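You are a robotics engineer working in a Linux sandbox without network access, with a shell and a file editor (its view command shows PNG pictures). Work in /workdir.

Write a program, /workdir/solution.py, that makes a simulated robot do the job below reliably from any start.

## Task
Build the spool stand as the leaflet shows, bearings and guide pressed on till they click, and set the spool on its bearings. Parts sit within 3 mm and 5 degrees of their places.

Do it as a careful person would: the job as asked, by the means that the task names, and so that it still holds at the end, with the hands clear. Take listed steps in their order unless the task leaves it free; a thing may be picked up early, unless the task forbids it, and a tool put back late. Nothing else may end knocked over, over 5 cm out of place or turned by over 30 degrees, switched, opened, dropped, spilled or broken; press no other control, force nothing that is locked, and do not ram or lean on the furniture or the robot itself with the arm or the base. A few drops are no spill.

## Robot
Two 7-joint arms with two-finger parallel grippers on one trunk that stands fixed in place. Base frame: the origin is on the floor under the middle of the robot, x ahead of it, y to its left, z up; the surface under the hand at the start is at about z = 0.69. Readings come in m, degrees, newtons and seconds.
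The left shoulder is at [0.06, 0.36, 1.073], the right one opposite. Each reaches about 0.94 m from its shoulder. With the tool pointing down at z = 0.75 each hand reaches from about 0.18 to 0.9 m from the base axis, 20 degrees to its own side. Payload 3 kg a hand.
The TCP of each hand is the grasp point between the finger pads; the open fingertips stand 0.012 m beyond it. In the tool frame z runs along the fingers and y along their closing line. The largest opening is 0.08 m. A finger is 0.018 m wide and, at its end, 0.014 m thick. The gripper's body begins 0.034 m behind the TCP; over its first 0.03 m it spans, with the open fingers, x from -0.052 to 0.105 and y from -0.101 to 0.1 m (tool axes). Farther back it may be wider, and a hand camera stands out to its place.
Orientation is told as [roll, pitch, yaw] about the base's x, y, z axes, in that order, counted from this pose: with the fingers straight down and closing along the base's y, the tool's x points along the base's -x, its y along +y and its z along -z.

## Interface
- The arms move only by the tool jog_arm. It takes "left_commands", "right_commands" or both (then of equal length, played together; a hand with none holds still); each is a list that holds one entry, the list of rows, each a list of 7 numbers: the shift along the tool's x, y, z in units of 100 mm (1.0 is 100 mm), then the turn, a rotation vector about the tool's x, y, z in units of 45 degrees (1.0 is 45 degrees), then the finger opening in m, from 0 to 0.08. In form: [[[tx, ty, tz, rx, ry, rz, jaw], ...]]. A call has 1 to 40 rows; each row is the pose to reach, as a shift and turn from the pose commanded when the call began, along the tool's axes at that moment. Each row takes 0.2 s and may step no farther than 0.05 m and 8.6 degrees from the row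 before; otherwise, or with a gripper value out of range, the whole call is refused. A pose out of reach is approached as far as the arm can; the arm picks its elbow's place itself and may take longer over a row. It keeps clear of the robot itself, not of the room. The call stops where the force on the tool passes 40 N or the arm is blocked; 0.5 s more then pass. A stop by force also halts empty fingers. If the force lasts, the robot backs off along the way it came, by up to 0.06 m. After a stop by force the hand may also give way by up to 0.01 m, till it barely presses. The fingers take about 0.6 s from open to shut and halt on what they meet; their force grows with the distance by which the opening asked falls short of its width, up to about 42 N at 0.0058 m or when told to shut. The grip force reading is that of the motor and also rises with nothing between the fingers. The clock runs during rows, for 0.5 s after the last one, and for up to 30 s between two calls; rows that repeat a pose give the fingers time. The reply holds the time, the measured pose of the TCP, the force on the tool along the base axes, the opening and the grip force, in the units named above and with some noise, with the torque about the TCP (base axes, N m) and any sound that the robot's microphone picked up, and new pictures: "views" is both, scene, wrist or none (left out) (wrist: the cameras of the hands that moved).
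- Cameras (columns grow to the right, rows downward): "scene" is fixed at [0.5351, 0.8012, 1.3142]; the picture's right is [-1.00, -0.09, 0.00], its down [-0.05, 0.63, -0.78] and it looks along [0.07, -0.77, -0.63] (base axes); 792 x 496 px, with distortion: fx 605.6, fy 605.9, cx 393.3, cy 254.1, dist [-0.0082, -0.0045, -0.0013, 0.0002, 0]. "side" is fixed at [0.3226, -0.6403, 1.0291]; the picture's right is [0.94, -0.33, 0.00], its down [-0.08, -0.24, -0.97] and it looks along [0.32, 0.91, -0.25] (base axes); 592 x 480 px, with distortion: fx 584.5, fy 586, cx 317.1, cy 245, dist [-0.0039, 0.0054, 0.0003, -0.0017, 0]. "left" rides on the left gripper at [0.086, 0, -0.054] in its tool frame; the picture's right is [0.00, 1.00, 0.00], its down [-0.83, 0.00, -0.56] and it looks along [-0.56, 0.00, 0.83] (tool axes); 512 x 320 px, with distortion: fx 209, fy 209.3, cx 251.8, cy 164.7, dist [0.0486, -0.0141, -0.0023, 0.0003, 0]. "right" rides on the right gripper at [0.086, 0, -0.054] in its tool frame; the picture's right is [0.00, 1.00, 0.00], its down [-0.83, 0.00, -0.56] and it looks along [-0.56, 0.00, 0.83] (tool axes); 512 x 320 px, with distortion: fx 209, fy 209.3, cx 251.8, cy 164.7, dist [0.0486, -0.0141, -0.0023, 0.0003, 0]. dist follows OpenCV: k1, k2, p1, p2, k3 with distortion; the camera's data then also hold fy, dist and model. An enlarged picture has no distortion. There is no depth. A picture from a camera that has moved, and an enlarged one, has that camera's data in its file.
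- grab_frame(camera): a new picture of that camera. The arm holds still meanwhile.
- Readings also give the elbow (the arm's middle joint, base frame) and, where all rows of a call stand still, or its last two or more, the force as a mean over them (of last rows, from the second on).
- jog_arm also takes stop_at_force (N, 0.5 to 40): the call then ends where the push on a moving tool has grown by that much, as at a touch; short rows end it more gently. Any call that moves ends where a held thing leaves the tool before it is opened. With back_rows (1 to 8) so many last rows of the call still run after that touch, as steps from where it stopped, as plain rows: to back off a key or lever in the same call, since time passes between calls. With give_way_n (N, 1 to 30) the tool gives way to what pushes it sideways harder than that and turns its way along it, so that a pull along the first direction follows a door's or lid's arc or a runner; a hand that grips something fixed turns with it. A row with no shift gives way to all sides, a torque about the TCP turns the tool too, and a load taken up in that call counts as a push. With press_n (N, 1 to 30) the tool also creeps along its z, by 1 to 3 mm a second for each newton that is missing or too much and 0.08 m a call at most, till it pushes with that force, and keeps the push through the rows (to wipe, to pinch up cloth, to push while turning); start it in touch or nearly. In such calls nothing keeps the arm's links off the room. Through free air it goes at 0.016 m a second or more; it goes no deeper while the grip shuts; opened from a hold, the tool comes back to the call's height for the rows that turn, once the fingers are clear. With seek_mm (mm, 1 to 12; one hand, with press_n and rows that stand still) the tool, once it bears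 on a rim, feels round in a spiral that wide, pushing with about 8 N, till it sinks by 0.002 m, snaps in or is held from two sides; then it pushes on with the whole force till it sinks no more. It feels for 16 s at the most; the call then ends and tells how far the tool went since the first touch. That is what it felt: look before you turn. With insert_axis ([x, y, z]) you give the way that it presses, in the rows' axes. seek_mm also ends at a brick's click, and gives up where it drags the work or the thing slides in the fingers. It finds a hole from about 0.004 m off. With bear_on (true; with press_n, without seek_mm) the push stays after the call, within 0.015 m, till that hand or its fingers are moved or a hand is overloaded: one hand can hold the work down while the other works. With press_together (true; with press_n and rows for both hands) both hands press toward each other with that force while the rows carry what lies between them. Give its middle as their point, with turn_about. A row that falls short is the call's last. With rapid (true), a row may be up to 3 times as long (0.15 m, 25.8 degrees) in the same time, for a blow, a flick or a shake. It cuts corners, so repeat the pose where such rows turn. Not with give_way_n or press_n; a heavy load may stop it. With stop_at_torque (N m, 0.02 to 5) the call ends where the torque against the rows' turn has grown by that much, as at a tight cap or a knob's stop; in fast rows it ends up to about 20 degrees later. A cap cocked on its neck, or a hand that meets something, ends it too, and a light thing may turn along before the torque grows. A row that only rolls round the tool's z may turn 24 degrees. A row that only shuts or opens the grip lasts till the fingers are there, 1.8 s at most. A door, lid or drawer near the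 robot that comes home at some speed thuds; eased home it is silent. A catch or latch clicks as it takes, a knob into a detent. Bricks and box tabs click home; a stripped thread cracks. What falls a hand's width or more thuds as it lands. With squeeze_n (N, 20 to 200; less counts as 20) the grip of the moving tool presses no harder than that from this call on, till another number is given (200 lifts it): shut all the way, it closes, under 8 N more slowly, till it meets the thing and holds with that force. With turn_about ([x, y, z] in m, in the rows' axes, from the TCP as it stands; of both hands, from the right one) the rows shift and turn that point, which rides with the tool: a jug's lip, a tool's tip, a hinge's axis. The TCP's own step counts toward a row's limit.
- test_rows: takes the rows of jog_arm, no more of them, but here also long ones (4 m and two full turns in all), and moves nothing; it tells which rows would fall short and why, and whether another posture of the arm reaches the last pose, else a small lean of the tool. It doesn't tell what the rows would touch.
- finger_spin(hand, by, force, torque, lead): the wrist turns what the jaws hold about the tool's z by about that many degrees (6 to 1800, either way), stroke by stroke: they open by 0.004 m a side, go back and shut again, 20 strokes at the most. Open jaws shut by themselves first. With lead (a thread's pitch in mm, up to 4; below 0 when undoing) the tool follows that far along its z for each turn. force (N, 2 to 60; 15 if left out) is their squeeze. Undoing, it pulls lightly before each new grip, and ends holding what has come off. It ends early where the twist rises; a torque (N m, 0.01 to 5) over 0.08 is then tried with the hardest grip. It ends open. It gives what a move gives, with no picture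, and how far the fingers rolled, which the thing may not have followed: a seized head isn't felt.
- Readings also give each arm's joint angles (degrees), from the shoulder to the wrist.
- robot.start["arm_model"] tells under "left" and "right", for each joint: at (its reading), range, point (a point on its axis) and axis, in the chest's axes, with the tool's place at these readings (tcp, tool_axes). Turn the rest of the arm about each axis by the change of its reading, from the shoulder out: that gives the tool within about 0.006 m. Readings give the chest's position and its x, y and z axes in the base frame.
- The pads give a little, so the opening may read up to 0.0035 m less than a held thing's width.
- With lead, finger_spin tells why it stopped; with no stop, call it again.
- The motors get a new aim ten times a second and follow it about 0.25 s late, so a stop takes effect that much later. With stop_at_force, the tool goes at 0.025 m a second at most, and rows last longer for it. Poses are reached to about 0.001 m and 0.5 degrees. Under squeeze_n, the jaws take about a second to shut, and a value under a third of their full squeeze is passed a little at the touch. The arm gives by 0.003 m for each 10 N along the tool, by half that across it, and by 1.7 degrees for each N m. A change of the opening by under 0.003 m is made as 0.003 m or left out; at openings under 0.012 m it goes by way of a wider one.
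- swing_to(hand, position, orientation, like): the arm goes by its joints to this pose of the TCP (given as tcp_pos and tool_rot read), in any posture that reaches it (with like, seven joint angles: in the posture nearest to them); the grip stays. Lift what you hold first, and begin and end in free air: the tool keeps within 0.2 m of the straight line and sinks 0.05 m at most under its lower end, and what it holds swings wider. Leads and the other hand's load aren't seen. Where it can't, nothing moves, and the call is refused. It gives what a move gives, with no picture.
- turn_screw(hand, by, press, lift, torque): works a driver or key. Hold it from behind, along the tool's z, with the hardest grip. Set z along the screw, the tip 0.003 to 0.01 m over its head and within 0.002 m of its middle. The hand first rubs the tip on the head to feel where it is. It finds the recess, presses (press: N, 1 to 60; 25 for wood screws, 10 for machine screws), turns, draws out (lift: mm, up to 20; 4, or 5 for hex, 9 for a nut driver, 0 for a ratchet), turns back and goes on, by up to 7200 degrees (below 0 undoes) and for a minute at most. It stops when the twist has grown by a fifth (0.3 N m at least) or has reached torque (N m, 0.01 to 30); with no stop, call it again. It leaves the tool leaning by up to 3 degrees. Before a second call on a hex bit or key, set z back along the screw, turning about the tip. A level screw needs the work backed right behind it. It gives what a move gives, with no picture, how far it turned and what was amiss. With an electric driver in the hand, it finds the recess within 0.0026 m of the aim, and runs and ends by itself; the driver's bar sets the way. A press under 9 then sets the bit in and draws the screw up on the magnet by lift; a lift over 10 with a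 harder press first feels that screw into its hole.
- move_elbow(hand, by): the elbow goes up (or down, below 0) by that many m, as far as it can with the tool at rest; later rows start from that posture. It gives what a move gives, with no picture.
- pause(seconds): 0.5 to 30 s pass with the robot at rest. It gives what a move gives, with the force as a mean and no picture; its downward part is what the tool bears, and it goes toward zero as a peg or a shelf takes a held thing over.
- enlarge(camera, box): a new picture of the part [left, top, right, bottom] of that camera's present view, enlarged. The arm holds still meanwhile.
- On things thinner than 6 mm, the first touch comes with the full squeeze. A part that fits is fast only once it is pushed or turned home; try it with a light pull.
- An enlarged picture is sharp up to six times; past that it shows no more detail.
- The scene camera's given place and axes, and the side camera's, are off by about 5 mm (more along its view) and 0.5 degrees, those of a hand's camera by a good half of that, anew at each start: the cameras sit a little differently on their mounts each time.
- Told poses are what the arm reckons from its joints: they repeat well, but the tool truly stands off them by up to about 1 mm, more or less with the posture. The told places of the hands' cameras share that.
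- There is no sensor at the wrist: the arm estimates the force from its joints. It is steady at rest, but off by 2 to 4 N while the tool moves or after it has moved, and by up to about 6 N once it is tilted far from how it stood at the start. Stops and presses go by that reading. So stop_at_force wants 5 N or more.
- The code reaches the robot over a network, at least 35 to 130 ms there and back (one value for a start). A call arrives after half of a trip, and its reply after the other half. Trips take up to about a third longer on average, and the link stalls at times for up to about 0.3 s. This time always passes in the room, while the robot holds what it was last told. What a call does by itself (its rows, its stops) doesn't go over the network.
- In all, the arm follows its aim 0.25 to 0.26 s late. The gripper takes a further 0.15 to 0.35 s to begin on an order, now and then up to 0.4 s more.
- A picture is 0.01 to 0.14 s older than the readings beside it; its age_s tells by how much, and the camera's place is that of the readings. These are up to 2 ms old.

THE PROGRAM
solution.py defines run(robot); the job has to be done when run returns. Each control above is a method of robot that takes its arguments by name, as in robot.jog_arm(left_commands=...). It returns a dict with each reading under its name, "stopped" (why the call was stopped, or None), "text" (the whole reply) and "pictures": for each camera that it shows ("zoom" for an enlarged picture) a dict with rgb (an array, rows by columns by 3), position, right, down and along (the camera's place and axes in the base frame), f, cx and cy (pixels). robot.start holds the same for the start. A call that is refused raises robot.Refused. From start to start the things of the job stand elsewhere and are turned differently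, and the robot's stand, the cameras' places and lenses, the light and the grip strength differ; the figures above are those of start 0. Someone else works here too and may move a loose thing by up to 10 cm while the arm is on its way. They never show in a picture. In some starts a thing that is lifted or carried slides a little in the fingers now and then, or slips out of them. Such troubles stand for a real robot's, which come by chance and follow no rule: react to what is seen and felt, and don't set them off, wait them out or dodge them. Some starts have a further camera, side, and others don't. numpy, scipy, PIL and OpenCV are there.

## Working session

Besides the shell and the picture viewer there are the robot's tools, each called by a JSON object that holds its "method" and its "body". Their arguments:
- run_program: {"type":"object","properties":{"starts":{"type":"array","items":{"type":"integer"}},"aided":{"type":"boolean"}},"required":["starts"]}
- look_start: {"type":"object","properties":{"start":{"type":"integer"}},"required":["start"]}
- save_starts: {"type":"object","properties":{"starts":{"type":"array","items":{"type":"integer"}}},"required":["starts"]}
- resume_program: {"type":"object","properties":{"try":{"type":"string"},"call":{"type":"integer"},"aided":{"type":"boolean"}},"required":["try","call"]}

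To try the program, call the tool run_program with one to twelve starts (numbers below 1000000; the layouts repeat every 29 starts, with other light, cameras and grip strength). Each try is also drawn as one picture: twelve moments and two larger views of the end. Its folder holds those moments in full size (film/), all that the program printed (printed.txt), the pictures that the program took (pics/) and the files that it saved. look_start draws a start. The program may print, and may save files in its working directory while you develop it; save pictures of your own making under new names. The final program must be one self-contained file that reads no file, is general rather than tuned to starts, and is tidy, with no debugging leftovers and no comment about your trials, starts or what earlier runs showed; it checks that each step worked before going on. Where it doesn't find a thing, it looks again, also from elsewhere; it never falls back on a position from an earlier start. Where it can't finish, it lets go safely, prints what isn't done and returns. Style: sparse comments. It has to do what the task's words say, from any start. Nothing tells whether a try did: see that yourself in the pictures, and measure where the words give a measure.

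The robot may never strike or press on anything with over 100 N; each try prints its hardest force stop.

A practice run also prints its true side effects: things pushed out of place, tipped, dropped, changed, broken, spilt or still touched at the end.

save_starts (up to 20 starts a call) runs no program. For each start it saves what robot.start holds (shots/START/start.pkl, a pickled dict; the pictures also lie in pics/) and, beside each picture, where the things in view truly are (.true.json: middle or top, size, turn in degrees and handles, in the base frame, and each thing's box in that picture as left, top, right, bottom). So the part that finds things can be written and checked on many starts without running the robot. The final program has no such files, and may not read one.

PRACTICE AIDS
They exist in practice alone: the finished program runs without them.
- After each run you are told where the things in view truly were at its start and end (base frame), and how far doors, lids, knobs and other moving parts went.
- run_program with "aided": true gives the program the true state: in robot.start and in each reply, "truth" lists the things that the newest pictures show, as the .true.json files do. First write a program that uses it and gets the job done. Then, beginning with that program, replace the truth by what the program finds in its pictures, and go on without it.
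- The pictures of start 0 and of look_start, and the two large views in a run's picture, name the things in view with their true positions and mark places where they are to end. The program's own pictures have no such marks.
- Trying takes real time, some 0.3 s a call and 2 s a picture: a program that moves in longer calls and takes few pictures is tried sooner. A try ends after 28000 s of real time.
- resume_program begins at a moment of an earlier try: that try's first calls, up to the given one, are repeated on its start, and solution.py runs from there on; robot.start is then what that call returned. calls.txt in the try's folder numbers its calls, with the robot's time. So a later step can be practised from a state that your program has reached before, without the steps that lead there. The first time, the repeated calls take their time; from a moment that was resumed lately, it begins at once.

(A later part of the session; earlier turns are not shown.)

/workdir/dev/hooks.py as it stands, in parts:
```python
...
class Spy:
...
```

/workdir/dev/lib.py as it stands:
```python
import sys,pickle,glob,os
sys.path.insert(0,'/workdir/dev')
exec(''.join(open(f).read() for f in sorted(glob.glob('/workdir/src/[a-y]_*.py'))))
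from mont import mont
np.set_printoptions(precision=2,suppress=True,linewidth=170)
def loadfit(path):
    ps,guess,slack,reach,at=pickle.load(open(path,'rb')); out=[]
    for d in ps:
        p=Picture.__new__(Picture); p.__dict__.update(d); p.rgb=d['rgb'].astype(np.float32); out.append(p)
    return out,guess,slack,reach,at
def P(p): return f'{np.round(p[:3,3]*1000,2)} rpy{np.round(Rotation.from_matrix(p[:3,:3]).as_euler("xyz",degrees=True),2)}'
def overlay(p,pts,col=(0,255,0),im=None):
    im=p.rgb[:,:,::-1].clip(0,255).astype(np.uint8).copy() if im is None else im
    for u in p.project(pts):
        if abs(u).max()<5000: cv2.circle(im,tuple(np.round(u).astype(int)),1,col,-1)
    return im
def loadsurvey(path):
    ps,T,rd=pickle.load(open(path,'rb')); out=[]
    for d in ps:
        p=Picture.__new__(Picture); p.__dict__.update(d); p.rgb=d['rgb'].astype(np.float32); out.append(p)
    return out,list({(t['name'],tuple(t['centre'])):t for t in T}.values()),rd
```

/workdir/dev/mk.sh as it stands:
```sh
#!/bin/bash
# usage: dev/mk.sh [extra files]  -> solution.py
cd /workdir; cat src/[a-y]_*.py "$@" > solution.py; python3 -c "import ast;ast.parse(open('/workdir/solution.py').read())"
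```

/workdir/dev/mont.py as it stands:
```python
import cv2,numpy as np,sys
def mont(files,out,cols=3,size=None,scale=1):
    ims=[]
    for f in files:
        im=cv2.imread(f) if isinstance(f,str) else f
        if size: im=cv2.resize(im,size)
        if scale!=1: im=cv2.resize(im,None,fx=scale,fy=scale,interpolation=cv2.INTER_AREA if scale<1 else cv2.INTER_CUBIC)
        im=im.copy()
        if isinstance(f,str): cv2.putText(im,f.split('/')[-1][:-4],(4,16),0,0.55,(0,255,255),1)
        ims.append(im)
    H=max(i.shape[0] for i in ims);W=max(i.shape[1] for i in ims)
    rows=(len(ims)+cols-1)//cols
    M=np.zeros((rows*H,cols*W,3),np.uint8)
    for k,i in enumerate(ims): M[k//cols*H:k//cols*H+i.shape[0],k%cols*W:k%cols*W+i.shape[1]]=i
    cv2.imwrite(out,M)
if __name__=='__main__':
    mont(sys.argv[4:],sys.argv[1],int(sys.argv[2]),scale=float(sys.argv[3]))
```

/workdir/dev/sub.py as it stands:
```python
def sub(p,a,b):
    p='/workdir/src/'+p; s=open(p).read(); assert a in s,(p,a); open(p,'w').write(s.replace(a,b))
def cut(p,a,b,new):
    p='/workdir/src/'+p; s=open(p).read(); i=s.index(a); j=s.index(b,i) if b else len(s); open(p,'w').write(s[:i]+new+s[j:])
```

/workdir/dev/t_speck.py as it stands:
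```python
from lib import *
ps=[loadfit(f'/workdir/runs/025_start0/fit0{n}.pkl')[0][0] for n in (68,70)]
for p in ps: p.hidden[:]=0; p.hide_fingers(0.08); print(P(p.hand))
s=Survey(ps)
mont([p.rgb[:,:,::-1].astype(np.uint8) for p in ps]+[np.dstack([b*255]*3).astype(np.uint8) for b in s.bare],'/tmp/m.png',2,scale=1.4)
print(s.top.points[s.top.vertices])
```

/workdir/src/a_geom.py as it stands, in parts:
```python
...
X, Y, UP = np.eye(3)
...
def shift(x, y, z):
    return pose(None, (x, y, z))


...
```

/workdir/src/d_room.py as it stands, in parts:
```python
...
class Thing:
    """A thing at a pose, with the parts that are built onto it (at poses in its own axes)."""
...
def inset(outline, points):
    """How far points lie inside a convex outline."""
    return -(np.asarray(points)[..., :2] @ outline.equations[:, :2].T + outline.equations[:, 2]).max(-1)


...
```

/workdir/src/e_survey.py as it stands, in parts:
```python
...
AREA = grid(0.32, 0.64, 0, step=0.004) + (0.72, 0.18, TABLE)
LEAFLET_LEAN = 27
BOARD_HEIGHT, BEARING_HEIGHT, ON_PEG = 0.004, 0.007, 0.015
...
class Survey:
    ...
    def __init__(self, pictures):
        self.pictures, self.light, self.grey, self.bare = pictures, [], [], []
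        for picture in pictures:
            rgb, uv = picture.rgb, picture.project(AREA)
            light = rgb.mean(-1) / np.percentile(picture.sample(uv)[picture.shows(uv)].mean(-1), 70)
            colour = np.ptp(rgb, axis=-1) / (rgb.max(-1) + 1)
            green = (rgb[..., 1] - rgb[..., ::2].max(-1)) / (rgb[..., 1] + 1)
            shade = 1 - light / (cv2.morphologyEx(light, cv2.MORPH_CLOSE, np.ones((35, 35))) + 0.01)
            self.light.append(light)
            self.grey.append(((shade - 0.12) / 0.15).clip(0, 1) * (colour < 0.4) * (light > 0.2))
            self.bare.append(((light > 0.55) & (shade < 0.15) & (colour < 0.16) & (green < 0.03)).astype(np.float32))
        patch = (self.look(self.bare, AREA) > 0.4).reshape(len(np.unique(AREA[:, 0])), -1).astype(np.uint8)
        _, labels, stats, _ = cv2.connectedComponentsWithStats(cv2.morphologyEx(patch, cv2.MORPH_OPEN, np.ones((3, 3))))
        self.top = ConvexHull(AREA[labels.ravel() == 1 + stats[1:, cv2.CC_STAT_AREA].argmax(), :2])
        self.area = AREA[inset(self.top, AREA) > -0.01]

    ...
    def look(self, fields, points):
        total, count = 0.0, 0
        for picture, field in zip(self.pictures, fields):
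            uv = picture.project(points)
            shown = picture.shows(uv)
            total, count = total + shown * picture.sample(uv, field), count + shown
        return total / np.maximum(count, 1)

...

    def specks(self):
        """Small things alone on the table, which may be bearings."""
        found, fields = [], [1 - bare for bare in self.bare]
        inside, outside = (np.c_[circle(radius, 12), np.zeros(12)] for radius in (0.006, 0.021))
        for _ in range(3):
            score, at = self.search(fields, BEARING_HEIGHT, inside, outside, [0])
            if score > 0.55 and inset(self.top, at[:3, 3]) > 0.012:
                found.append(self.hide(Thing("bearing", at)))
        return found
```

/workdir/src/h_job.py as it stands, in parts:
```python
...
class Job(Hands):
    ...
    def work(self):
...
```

View /tmp/m.png

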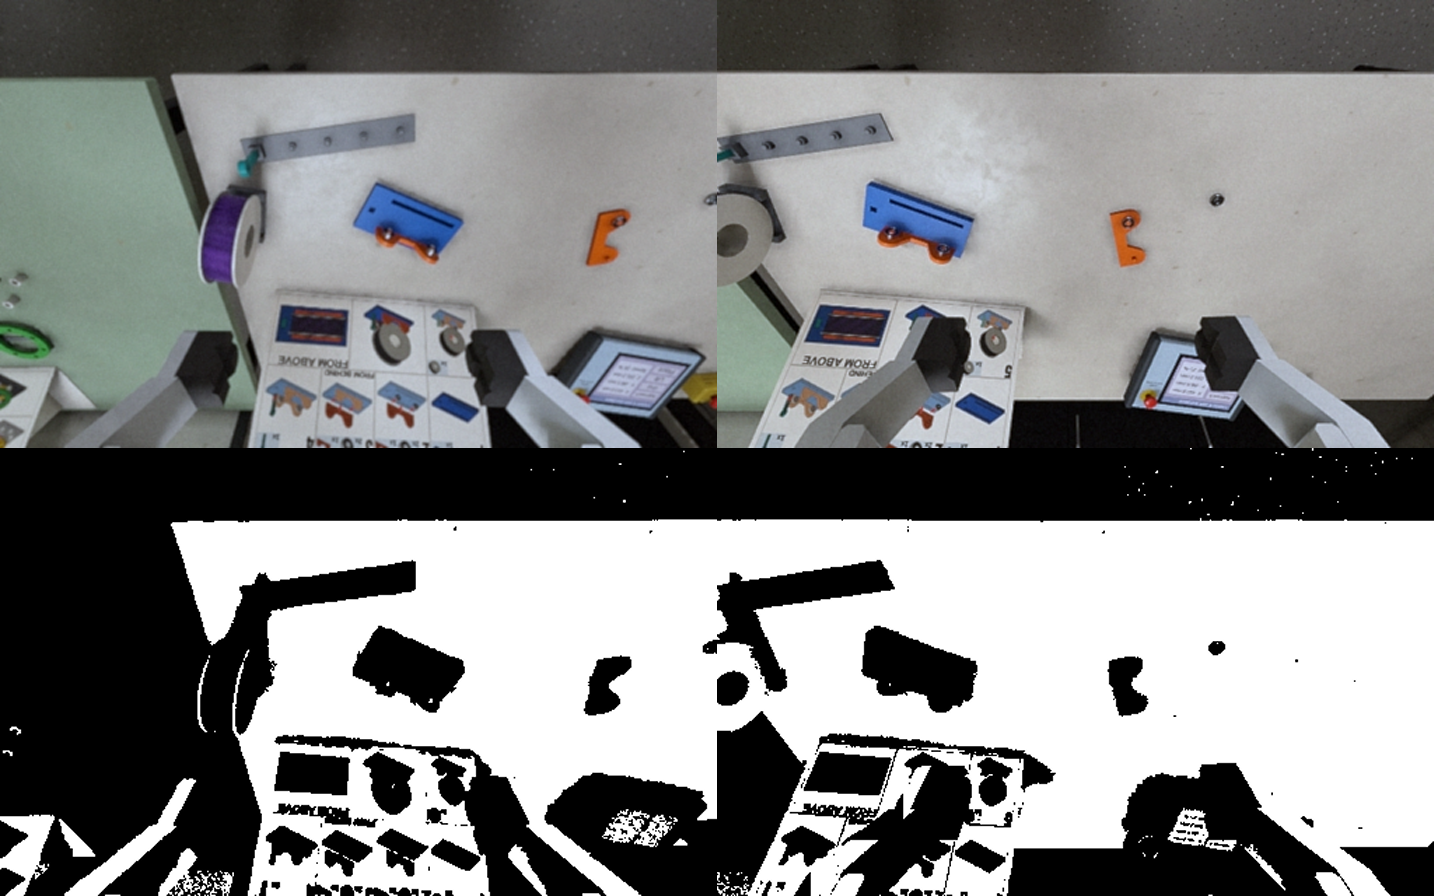

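```bash
cd /workdir/dev; python3 - <<'E'
from sub import *
cut('e_survey.py','    def specks',None,'''    def specks(self):
        """Small things alone on the table, which may be bearings."""
        marked = (self.look([1 - bare for bare in self.bare], AREA + UP * 0.004) > 0.4) & (inset(self.top, AREA) > 0.01)
        count, labels = cv2.connectedComponents(marked.reshape(AREA_ROWS, -1).astype(np.uint8))
        patches = [AREA[labels.ravel() == k] for k in range(1, count)]
        return [Thing("bearing", shift(*patch.mean(0) + UP * BEARING_HEIGHT)) for patch in patches
                if len(patch) > 12 and np.ptp(patch, axis=0).max() < 0.04]
''')
sub('e_survey.py','.reshape(len(np.unique(AREA[:, 0])), -1)','.reshape(AREA_ROWS, -1)')
sub('e_survey.py','LEAFLET_LEAN = 27','AREA_ROWS = len(np.unique(AREA[:, 0]))\nLEAFLET_LEAN = 27')
E
echo 'print([t.place for t in s.specks()])' >> t_speck.py; python3 t_speck.py | tail -1
cat > x_run.py <<'E'

_tr=[0]
def DEV_STOP(why):
    _tr[0]+=1; return _tr[0]>6
def run(robot):
    robot=Spy(robot)
    Job(robot).work()
E
cd ..; dev/mk.sh dev/hooks.py dev/x_run.py
```

```text
[array([0.64, 0.64, 0.7 ])]
```

{"method": "run_program", "body": {"starts": [2,3,4,5,6,7,8,9], "aided": true}}

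```text
start 2: the program ran to its end; ended at 767 s after 323 calls; force stops 0; side effects: none; picture: runs/027_start2/film.png
truly, at the start (base frame, m): stand base middle [0.767, -0.094, 0.698], turned 90.0 degrees; side frame middle [0.576, 0.258, 0.699], turned -101.0 degrees; side frame middle [0.79, 0.088, 0.699], turned 58.0 degrees; sample spool middle [0.756, -0.287, 0.766], turned 10.0 degrees; ball bearing middle [0.575, -0.001, 0.705], turned -97.0 degrees; ball bearing middle [0.568, -0.053, 0.705], turned -97.0 degrees; ball bearing middle [0.561, -0.106, 0.705], turned -97.0 degrees; ball bearing middle [0.555, -0.158, 0.705], turned -97.0 degrees; filament guide middle [0.548, -0.211, 0.733], turned -97.0 degrees; peg board middle [0.561, -0.106, 0.699], turned -97.0 degrees; spool cradle middle [0.756, -0.287, 0.698], turned 10.0 degrees
truly, at the end (base frame, m): stand base middle [0.627, 0.158, 0.698], turned 96.0 degrees; side frame middle [0.605, 0.143, 0.721], turned 96.0 degrees; side frame middle [0.652, 0.148, 0.721], turned -84.0 degrees; sample spool middle [0.63, 0.146, 0.793], turned -84.0 degrees; ball bearing middle [0.613, 0.102, 0.724], turned 96.0 degrees; ball bearing middle [0.604, 0.186, 0.724], turned 96.0 degrees; ball bearing middle [0.644, 0.19, 0.724], turned 96.0 degrees; ball bearing middle [0.652, 0.106, 0.724], turned 90.0 degrees; filament guide middle [0.62, 0.228, 0.735], turned -85.0 degrees
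depth 0.007800000000000022
guide 0.00029999999999994614 snap

start 3: the program ran to its end; ended at 487 s after 236 calls; force stops 0; side effects: sp bearing3 is still touched; picture: runs/027_start3/film.png
truly, at the start (base frame, m): stand base middle [0.764, -0.048, 0.698], turned 90.0 degrees; side frame middle [0.575, 0.225, 0.699], turned 25.0 degrees; side frame middle [0.801, 0.201, 0.699], turned 97.0 degrees; sample spool middle [0.749, -0.245, 0.766], turned -7.0 degrees; ball bearing middle [0.575, -0.031, 0.705], turned -83.0 degrees; ball bearing middle [0.581, -0.084, 0.705], turned -83.0 degrees; ball bearing middle [0.588, -0.137, 0.705], turned -83.0 degrees; ball bearing middle [0.594, -0.189, 0.705], turned -83.0 degrees; filament guide middle [0.6, -0.242, 0.733], turned -83.0 degrees; peg board middle [0.588, -0.137, 0.699], turned -83.0 degrees; spool cradle middle [0.749, -0.245, 0.698], turned -7.0 degrees
truly, at the end (base frame, m): stand base middle [0.668, 0.102, 0.698], turned 89.0 degrees; side frame middle [0.611, 0.571, 0.699], turned 75.0 degrees; side frame middle [0.644, 0.09, 0.721], turned 89.0 degrees; sample spool middle [0.749, -0.245, 0.766], turned -7.0 degrees; ball bearing middle [0.647, 0.048, 0.724], turned -91.0 degrees; ball bearing middle [0.649, 0.132, 0.724], turned -91.0 degrees; ball bearing middle [0.597, 0.532, 0.703], turned -14.0 degrees; ball bearing middle [0.62, 0.611, 0.822], turned 46.0 degrees; filament guide middle [0.6, -0.242, 0.733], turned -83.0 degrees
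the first frame: the frame is not where it was
the second frame: the bearing does not go onto its pin
the second frame: there is no room to set the bearing down
the second frame: there is no room to set the bearing down
the second frame: there is no room to set the bearing down
the second frame: there is no room to set the bearing down
the second frame: there is no room to set the bearing down

start 4: the program ran to its end; ended at 739 s after 323 calls; force stops 0; side effects: none; picture: runs/027_start4/film.png
truly, at the start (base frame, m): stand base middle [0.772, 0.064, 0.698], turned 122.0 degrees; side frame middle [0.609, 0.29, 0.699], turned -84.0 degrees; side frame middle [0.819, 0.317, 0.699], turned -95.0 degrees; sample spool middle [0.746, -0.135, 0.766], turned -8.0 degrees; ball bearing middle [0.595, 0.149, 0.705], turned -86.0 degrees; ball bearing middle [0.599, 0.096, 0.705], turned -86.0 degrees; ball bearing middle [0.603, 0.043, 0.705], turned -86.0 degrees; ball bearing middle [0.607, -0.009, 0.705], turned -86.0 degrees; filament guide middle [0.61, -0.062, 0.733], turned -86.0 degrees; spool cradle middle [0.746, -0.135, 0.698], turned -8.0 degrees; peg board middle [0.603, 0.043, 0.699], turned -86.0 degrees
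truly, at the end (base frame, m): stand base middle [0.734, 0.276, 0.698], turned 126.0 degrees; side frame middle [0.76, 0.28, 0.721], turned -54.0 degrees; side frame middle [0.722, 0.252, 0.721], turned 126.0 degrees; sample spool middle [0.741, 0.266, 0.793], turned -54.0 degrees; ball bearing middle [0.75, 0.22, 0.724], turned 126.0 degrees; ball bearing middle [0.701, 0.289, 0.724], turned 126.0 degrees; ball bearing middle [0.733, 0.311, 0.724], turned -55.0 degrees; ball bearing middle [0.782, 0.243, 0.724], turned -54.0 degrees; filament guide middle [0.693, 0.332, 0.735], turned -54.0 degrees
the second frame: the frame is not where it was
depth 0.008700000000000034
guide -0.0010000000000001327 snap

start 5: the program ran to its end; ended at 667 s after 288 calls; force stops 0; side effects: none; picture: runs/027_start5/film.png
truly, at the start (base frame, m): stand base middle [0.816, 0.171, 0.698], turned 132.0 degrees; side frame middle [0.583, 0.298, 0.699], turned 66.0 degrees; side frame middle [0.717, 0.348, 0.699], turned 8.0 degrees; sample spool middle [0.768, -0.08, 0.766], turned 1.0 degrees; ball bearing middle [0.609, 0.132, 0.705], turned -83.0 degrees; ball bearing middle [0.615, 0.08, 0.705], turned -83.0 degrees; ball bearing middle [0.622, 0.027, 0.705], turned -83.0 degrees; ball bearing middle [0.629, -0.025, 0.705], turned -83.0 degrees; filament guide middle [0.636, -0.078, 0.733], turned -83.0 degrees; peg board middle [0.622, 0.027, 0.699], turned -83.0 degrees; spool cradle middle [0.768, -0.08, 0.698], turned 1.0 degrees
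truly, at the end (base frame, m): stand base middle [0.742, 0.298, 0.698], turned 132.0 degrees; side frame middle [0.768, 0.305, 0.721], turned -48.0 degrees; side frame middle [0.733, 0.273, 0.721], turned 132.0 degrees; sample spool middle [0.751, 0.289, 0.793], turned -47.0 degrees; ball bearing middle [0.765, 0.245, 0.724], turned 133.0 degrees; ball bearing middle [0.708, 0.307, 0.724], turned 133.0 degrees; ball bearing middle [0.737, 0.334, 0.724], turned 132.0 degrees; ball bearing middle [0.793, 0.272, 0.724], turned 132.0 degrees; filament guide middle [0.695, 0.35, 0.735], turned -48.0 degrees
depth 0.00809999999999999
guide -0.0001999999999999988 snap

start 6: the program ran to its end; ended at 632 s after 283 calls; force stops 0; side effects: none; picture: runs/027_start6/film.png
truly, at the start (base frame, m): stand base middle [0.711, 0.027, 0.698], turned -171.0 degrees; side frame middle [0.507, 0.163, 0.699], turned -105.0 degrees; side frame middle [0.662, 0.179, 0.699], turned 18.0 degrees; sample spool middle [0.697, -0.184, 0.766], turned -27.0 degrees; ball bearing middle [0.556, 0.021, 0.705], turned -89.0 degrees; ball bearing middle [0.557, -0.032, 0.705], turned -89.0 degrees; ball bearing middle [0.558, -0.085, 0.705], turned -89.0 degrees; ball bearing middle [0.559, -0.138, 0.705], turned -89.0 degrees; filament guide middle [0.56, -0.191, 0.733], turned -89.0 degrees; spool cradle middle [0.697, -0.184, 0.698], turned -27.0 degrees; peg board middle [0.558, -0.085, 0.699], turned -89.0 degrees
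truly, at the end (base frame, m): stand base middle [0.639, 0.213, 0.698], turned -147.0 degrees; side frame middle [0.634, 0.249, 0.715], turned 165.0 degrees; side frame middle [0.662, 0.2, 0.721], turned -147.0 degrees; sample spool middle [0.697, -0.184, 0.766], turned -27.0 degrees; ball bearing middle [0.674, 0.235, 0.719], turned -131.0 degrees; ball bearing middle [0.593, 0.257, 0.719], turned -133.0 degrees; ball bearing middle [0.696, 0.226, 0.724], turned 28.0 degrees; ball bearing middle [0.625, 0.18, 0.724], turned 31.0 degrees; filament guide middle [0.56, -0.191, 0.733], turned -89.0 degrees
truly, parts that move: spare teaching panel stop button slides from 0 (shut) to 5 (open) mm: 0 at the start, 0 to 0 on the way, 0 at the end
the first frame: the frame slipped out of the left hand
the second frame: no loose frame is in sight
the second frame: the left hand has no room there
the second frame: no loose frame is in sight
the second frame: the left hand has no room there
the second frame: the fingers touched something on their way to the frame
the second frame: no loose frame is in sight

start 7: the program ran to its end; ended at 545 s after 269 calls; force stops 0; side effects: sp bearing3 is still touched; picture: runs/027_start7/film.png
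truly, at the start (base frame, m): stand base middle [0.772, -0.007, 0.698], turned -68.0 degrees; side frame middle [0.639, 0.234, 0.699], turned -76.0 degrees; side frame middle [0.777, 0.171, 0.699], turned -70.0 degrees; sample spool middle [0.733, -0.226, 0.766], turned -10.0 degrees; ball bearing middle [0.604, 0.066, 0.705], turned -96.0 degrees; ball bearing middle [0.599, 0.013, 0.705], turned -96.0 degrees; ball bearing middle [0.594, -0.04, 0.705], turned -96.0 degrees; ball bearing middle [0.588, -0.092, 0.705], turned -96.0 degrees; filament guide middle [0.583, -0.145, 0.733], turned -96.0 degrees; peg board middle [0.594, -0.04, 0.699], turned -96.0 degrees; spool cradle middle [0.733, -0.226, 0.698], turned -10.0 degrees
truly, at the end (base frame, m): stand base middle [0.73, 0.256, 0.698], turned -58.0 degrees; side frame middle [0.744, 0.278, 0.721], turned -58.0 degrees; side frame middle [0.681, 0.633, 0.699], turned -58.0 degrees; sample spool middle [0.733, -0.226, 0.766], turned -10.0 degrees; ball bearing middle [0.613, 0.238, 0.693], turned -88.0 degrees; ball bearing middle [0.719, 0.312, 0.724], turned -58.0 degrees; ball bearing middle [0.763, 0.241, 0.724], turned -58.0 degrees; ball bearing middle [0.66, 0.67, 0.8], turned 34.0 degrees; filament guide middle [0.583, -0.145, 0.733], turned -96.0 degrees
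truly, parts that move: spare teaching panel stop button slides from 0 (shut) to 5 (open) mm: 0 at the start, 0 to 0 on the way, 0 at the end
the first frame: the bearing slipped out of the left hand
the first frame: the frame slipped out of the left hand
the second frame: the bearing does not go onto its pin
the second frame: there is no room to set the bearing down
the second frame: there is no room to set the bearing down
the second frame: there is no room to set the bearing down
the second frame: there is no room to set the bearing down

start 8: the program ran to its end; ended at 678 s after 314 calls; force stops 0; side effects: sp spool is still touched; picture: runs/027_start8/film.png
truly, at the start (base frame, m): stand base middle [0.796, 0.066, 0.698], turned 139.0 degrees; side frame middle [0.627, 0.285, 0.699], turned 101.0 degrees; side frame middle [0.766, 0.285, 0.699], turned 90.0 degrees; sample spool middle [0.807, -0.09, 0.766], turned -22.0 degrees; ball bearing middle [0.663, 0.053, 0.705], turned -102.0 degrees; ball bearing middle [0.652, 0.001, 0.705], turned -102.0 degrees; ball bearing middle [0.641, -0.051, 0.705], turned -102.0 degrees; ball bearing middle [0.63, -0.103, 0.705], turned -102.0 degrees; filament guide middle [0.619, -0.155, 0.733], turned -102.0 degrees; peg board middle [0.641, -0.051, 0.699], turned -102.0 degrees; spool cradle middle [0.807, -0.09, 0.698], turned -22.0 degrees
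truly, at the end (base frame, m): stand base middle [0.73, 0.276, 0.698], turned 141.0 degrees; side frame middle [0.725, 0.25, 0.721], turned 141.0 degrees; side frame middle [0.754, 0.286, 0.721], turned -39.0 degrees; sample spool middle [0.686, 0.2, 0.943], turned -39.0 degrees; ball bearing middle [0.76, 0.227, 0.724], turned -39.0 degrees; ball bearing middle [0.695, 0.28, 0.724], turned -39.0 degrees; ball bearing middle [0.719, 0.309, 0.724], turned 138.0 degrees; ball bearing middle [0.784, 0.256, 0.724], turned 141.0 degrees; filament guide middle [0.676, 0.321, 0.735], turned -39.0 degrees; peg board middle [0.64, -0.052, 0.699], turned -102.0 degrees; leaflet middle [1.031, 0.12, 0.823], turned -84.0 degrees; spool cradle middle [0.806, -0.089, 0.698], turned -22.0 degrees
the second frame: the frame slipped out of the left hand
depth 0.007400000000000066
guide 0.0006999999999999021 snap
the spool: the base is not where it was
the spool: the left hand has no room there
the spool: the left hand has no room there
the spool: the left hand has no room there
the spool: the left hand has no room there
the spool: the left hand has no room there

start 9: the program ran to its end; ended at 604 s after 270 calls; force stops 0; side effects: none; picture: runs/027_start9/film.png
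truly, at the start (base frame, m): stand base middle [0.689, 0.125, 0.698], turned -11.0 degrees; side frame middle [0.554, 0.362, 0.699], turned -120.0 degrees; side frame middle [0.707, 0.27, 0.699], turned 38.0 degrees; sample spool middle [0.657, -0.064, 0.766], turned 4.0 degrees; ball bearing middle [0.53, 0.187, 0.705], turned -85.0 degrees; ball bearing middle [0.535, 0.135, 0.705], turned -85.0 degrees; ball bearing middle [0.539, 0.082, 0.705], turned -85.0 degrees; ball bearing middle [0.543, 0.029, 0.705], turned -85.0 degrees; filament guide middle [0.547, -0.024, 0.733], turned -85.0 degrees; spool cradle middle [0.657, -0.064, 0.698], turned 4.0 degrees; peg board middle [0.539, 0.082, 0.699], turned -85.0 degrees; roller middle [0.765, -0.489, 0.749], turned -90.0 degrees
truly, at the end (base frame, m): stand base middle [0.68, 0.32, 0.698], turned -34.0 degrees; side frame middle [0.682, 0.347, 0.721], turned -34.0 degrees; side frame middle [0.656, 0.307, 0.721], turned 146.0 degrees; sample spool middle [0.669, 0.326, 0.793], turned -34.0 degrees; ball bearing middle [0.645, 0.367, 0.724], turned -36.0 degrees; ball bearing middle [0.715, 0.32, 0.724], turned -36.0 degrees; ball bearing middle [0.693, 0.287, 0.724], turned -34.0 degrees; ball bearing middle [0.623, 0.334, 0.724], turned 150.0 degrees; filament guide middle [0.738, 0.282, 0.735], turned -33.0 degrees; roller middle [0.765, -0.489, 0.749], turned -90.0 degrees; roller middle [0.771, -0.541, 0.749], turned -90.0 degrees
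truly, parts that move: spare teaching panel stop button slides from 0 (shut) to 5 (open) mm: 0 at the start, 0 to 0 on the way, 0 at the end
depth 0.007900000000000011
guide -0.0003000000000000988 snap
```

```bash
cd /workdir; for s in 3 7; do grep -v "      off" runs/027_start$s/log.txt | grep -m1 -B46 "does not go onto" | sed 's/  */ /g' | grep -v "see_load\|>> lower" | cut -c1-135 | head -24; echo; done
```

```text
[197] << lower [-1.09]
[198] jog l t=425.6 [ 590.3 -185.7 710.8] [ 0.3 36.7 141.1] F [-0.7 0.6 0.3] w 0.0212 q [ -2 77 -102] 
[199] jog l t=427.8 [ 590.3 -186. 741.1] [ 0.3 36.7 141.1] F [ 0.6 -0.6 -1.7] w 0.0212 q [ 0 81 -105] 
[199] >> set_bearing frame 
[200] jog l t=437.3 [617.7 587.4 748.5] [ 0. 36.4 -93.4] F [-0.7 -1.5 0.9] w 0.0212 q [-27 115 -57] 
[201] jog l t=439.4 [617.7 607.7 727.4] [ 0.3 36.8 -90.2] F [-0.8 0.3 -0.4] w 0.0212 q [-27 111 -56] 
[202] fit69 None share 0.78 [617.71 612.63 726.34] rpy[ 1.15 -0.02 -0.41] moved [-0.12 1.27 4.04] [ 1.1 -0. -0. ]
[203] fit70 orange share 0.75 [633.9 563.89 694.09] rpy[ 0.1 -0.11 74.83] moved [-0.42 0.36 0.09] [ 0.09 -0.11 -0.1 ]
[204] jog l t=441.4 [617.9 607.7 717.1] [ -0.1 35.8 -90.3] F [-0.2 0. 1.5] w 0.0212 q [-26 110 -56] 
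[205] jog l t=443.8 [618.6 607.2 712.8] [ -0.1 35.8 -90.3] F [-0.3 -1.2 2.1] w 0.0212 q [-25 110 -56] {'stop_at_force': 8} stopped in r
[205] << lower [3.15]
[206] jog l t=445.6 [618.1 607.6 727.1] [ -0.1 35.8 -90.3] F [-1. -0.3 -0.1] w 0.0212 q [-26 111 -57] 
[207] fit71 None share 0.78 [618.1 612.58 726.2 ] rpy[ 0.45 0.34 -0.32] moved [-0. 0.79 2.64] [ 0.32 -0. -0. ]
[208] fit72 orange share 0.74 [633.66 563.91 694.15] rpy[ 0.12 -0.09 75.32] moved [-0.05 0.24 0.15] [ 0.12 -0.09 0.48]
[209] jog l t=447.5 [617.6 608.2 717.5] [ 0.3 35.4 -89.6] F [-1.2 -0.2 1.3] w 0.0212 q [-25 110 -56] 
[210] jog l t=450.1 [617.5 608.1 713. ] [ 0.3 35.4 -89.6] F [-1.3 -0.2 2.1] w 0.0212 q [-25 110 -56] {'stop_at_force': 8} stopped in ro
[210] << lower [3.56]
[211] jog l t=451.8 [618. 607.3 726.9] [ 0.3 35.4 -89.6] F [-1.5 -1.5 -0.3] w 0.0212 q [-25 111 -57] 
[212] fit73 None share 0.77 [617.96 612.3 726.04] rpy[ 0.28 -0.03 0.2 ] moved [0. 0.92 2.87] [ 0.18 -0. -0. ]
[213] fit74 orange share 0.76 [633.85 564.02 694.13] rpy[ 0.12 -0.15 75.47] moved [ 0.16 -0.15 0.13] [ 0.13 -0.15 0.16]
[214] jog l t=453.8 [617.8 606.3 716.7] [ 0.3 35.4 -89.6] F [-1.6 -0.1 2.1] w 0.0212 q [-25 110 -56] 
[215] jog l t=455.6 [618.2 606.3 716.1] [ 0.3 35.4 -89.6] F [-1.2 0.2 2. ] w 0.0212 q [-25 110 -56] {'stop_at_force': 8} stopped in row
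[215] << lower [6.71]
[216] jog l t=457.1 [618.1 607.3 727. ] [ 0.3 35.4 -89.6] F [-0.3 0.8 -0.2] w 0.0212 q [-25 111 -57] 

[231] jog l t=495.7 [656.6 649.6 747.4] [ 0.3 37.3 163.1] F [-2.1 -1.6 0.8] w 0.0211 q [ 24 105 62] 
[232] jog l t=497.0 [658.1 668.4 727.9] [ 0.4 36.9 166.8] F [-1.5 -1.7 0.3] w 0.0211 q [ 23 101 62] 
[233] jog l t=498.2 [658.7 669.4 729.1] [ 0.4 36.9 166.8] F [-1.1 -1.2 0.5] w 0.0211 q [ 23 101 63] 
[234] fit94 None share 0.70 [663.31 668.22 728.92] rpy[ 2.98 -0.34 -103.5 ] moved [-0.06 0.57 2.07] [ 3.04 -0. 0. ]
[235] fit95 orange share 1.00 [660.51 617.51 695. ] rpy[ 0.03 -0.07 -58.5 ] moved [0.03 0.45 1. ] [ 0.03 -0.07 0.03]
[236] jog l t=500.3 [658. 669.4 717.4] [ 0.2 33.9 166.6] F [-2.1 -1. 0.2] w 0.0211 q [ 19 100 68] 
[237] jog l t=502.6 [658.8 670. 714.1] [ 0.2 33.9 166.6] F [-1.9 -1.8 0.9] w 0.0211 q [19 99 68] {'stop_at_force': 8} stopped in row 9 
[237] << lower [5.17]
[238] jog l t=504.3 [658.7 670.1 726.6] [ 0.2 33.9 166.6] F [-2.2 -2.9 0.2] w 0.0211 q [ 18 101 69] 
[239] jog l t=505.5 [658.2 669.3 726.7] [ 0.2 33.9 166.6] F [-1.7 -1.6 -0.2] w 0.0211 q [ 18 101 69] 
[240] fit96 None share 0.75 [662.8 668.1 726.34] rpy[ 0.25 -0.17 -103.55] moved [0.02 0.3 0.81] [0.28 0. 0. ]
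[241] fit97 orange share 0.99 [660.25 618.59 695.11] rpy[ -0.02 -0.06 -58.14] moved [-1.06 0.35 1.11] [-0.02 -0.06 0.36]
[242] jog l t=507.4 [659. 669.6 716.9] [ 0.3 33.9 167.1] F [-0.7 -2. 0.5] w 0.0211 q [ 19 100 68] 
[243] jog l t=509.9 [659.3 670.1 714.1] [ 0. 34.1 166.9] F [-1.3 -1.6 1.2] w 0.0211 q [19 99 67] {'stop_at_force': 8} stopped in row 10
[243] << lower [5.22]
[244] jog l t=511.7 [658.2 670.4 726.2] [ 0. 34.1 167. ] F [-1.2 -1.8 -0.2] w 0.0211 q [ 19 101 68] 
[245] fit98 None share 0.75 [662.83 669.22 725.89] rpy[ 0.38 0.03 -103.07] moved [0.01 0.26 0.79] [-0.1 -0. 0. ]
[246] fit99 orange share 0.98 [660.71 618.95 694.85] rpy[ 0.01 0.05 -58.34] moved [-0.06 0.58 0.85] [ 0.01 0.05 -0.2 ]
[247] jog l t=513.6 [657.6 670.6 716.2] [ 0. 34.1 167. ] F [-1.3 -1.2 0.9] w 0.0211 q [ 19 100 67] 
[248] jog l t=515.5 [657.6 671. 714. ] [ 0. 34.1 167. ] F [-0.6 -1.5 1.7] w 0.0211 q [19 99 67] {'stop_at_force': 8} stopped in row 7 (
[248] << lower [5.16]
[249] jog l t=517.3 [658.8 671.1 726.9] [ 0. 34.1 167. ] F [-0.2 -1.3 -1.2] w 0.0211 q [ 19 101 69] 
[250] fit100 None share 0.75 [663.45 669.92 726.62] rpy[ 0.37 0.04 -103.07] moved [-0. 0.41 1.2 ] [-0.01 -0. -0. ]
[251] fit101 orange share 0.99 [659.76 619.65 695.21] rpy[ -0. -0.02 -57.67] moved [-1.09 -0.44 1.21] [-0. -0.02 0.67]
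```

```bash
cd /workdir; grep -v "      off" runs/027_start8/log.txt | grep -m1 -B6 -A3 "base is not" | sed 's/  */ /g' | cut -c1-150; grep -h -B2 "left the tool" runs/027_start*/log.txt | grep -v "  off" | sed 's/  */ /g' | cut -c1-110; ls runs/027_start6/film; python3 dev/mont.py /tmp/m.png 3 1 $(ls runs/027_start8/fit*.jpg | tail -1) $(ls runs/027_start6/pics/*zoom.png | tail -5)
```

```text
[300] jog l t=652.1 [793.6 -84. 819. ] [ -0.2 -30.2 -22.3] F [0.5 0.5 1.9] w 0.0797 q [-6 60 12] {'stop_at_force': 10} 
[300] << lower [0.84]
[301] jog l t=654.4 [793.5 -84. 819. ] [ -0.2 -30.2 -22.3] F [0.5 0.4 1.9] w 0.0459 q [-6 60 12] 
[302] jog l t=656.6 [793.3 -83.7 848.9] [ -0.2 -30.1 -22.3] F [ 0.8 -0.4 -4.1] w 0.0459 q [-6 63 11] 
[303] jog l t=661.5 [696.9 190.6 895.5] [ -0.1 -0.4 -38.8] F [ 1. -0.8 -2.5] w 0.0459 q [ -2 102 -25] 
[304] fit85 blue share 0.00 [732.5 277.29 706. ] rpy[ 0. 0. 141.26] moved [0. 0. 0.] [0. 0. 0.]
[304] !! load_spool the base is not where it was
[304] >> recover
[305] jog l t=663.1 [697.3 190.9 915.4] [ -0.1 -0.4 -38.8] F [ 1.9 -0.7 -3.4] w 0.0459 q [ -2 101 -25] 
[306] jog r t=664.7 [ 419.7 -479.8 1020.3] [-0.1 -0.1 0.1] F [ 2.1 -2.7 -1.2] w 0.0296 q [ 0 153 -18] 
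[121] jog l t=248.9 [566.2 402. 733. ] [ 0.3 0.5 89.4] F [-0.1 0.9 -2.2] w 0.019 q [ -9 131 69] 
[122] jog l t=254.3 [654.2 295.7 839.8] [-26.3 -8.2 -29.2] F [0.4 1.4 0.4] w 0.0 q [ 17 111 -49] HEARD {'heard
--
[83] >> set_bearing frame 
[84] jog l t=188.1 [614.6 270.7 738.2] [ 0.2 0.6 78.1] F [-1.1 -1.4 -0.3] w 0.0 q [ 4 121 90] stopped in row 1
--
[155] jog l t=328.0 [619.5 446.4 703.5] [ 0. -0.1 -76.3] F [-1. -1.4 0.4] w 0.019 q [ 2 118 -81] 
[156] jog l t=329.2 [619.7 446.1 726.7] [ 0. -0.1 -76.3] F [-1.4 -0.8 0.4] w 0.0 q [ 3 119 -81] stopped in row
--
[216] jog l t=456.9 [671.5 682.2 733.2] [ 0.2 -0.1 120.1] F [ 1. -0.2 -2.4] w 0.019 q [-28 86 72] 
[217] jog l t=459.5 [675.9 612.9 839.7] [-0.6 7.5 86.7] F [ 1.3 -0.1 0.7] w 0.0 q [-25 95 44] HEARD {'heard': 
00_0s.png
01_27s.png
02_57s.png
03_84s.png
04_124s.png
05_162s.png
06_209s.png
07_271s.png
08_336s.png
09_418s.png
10_524s.png
11_632s.png
```

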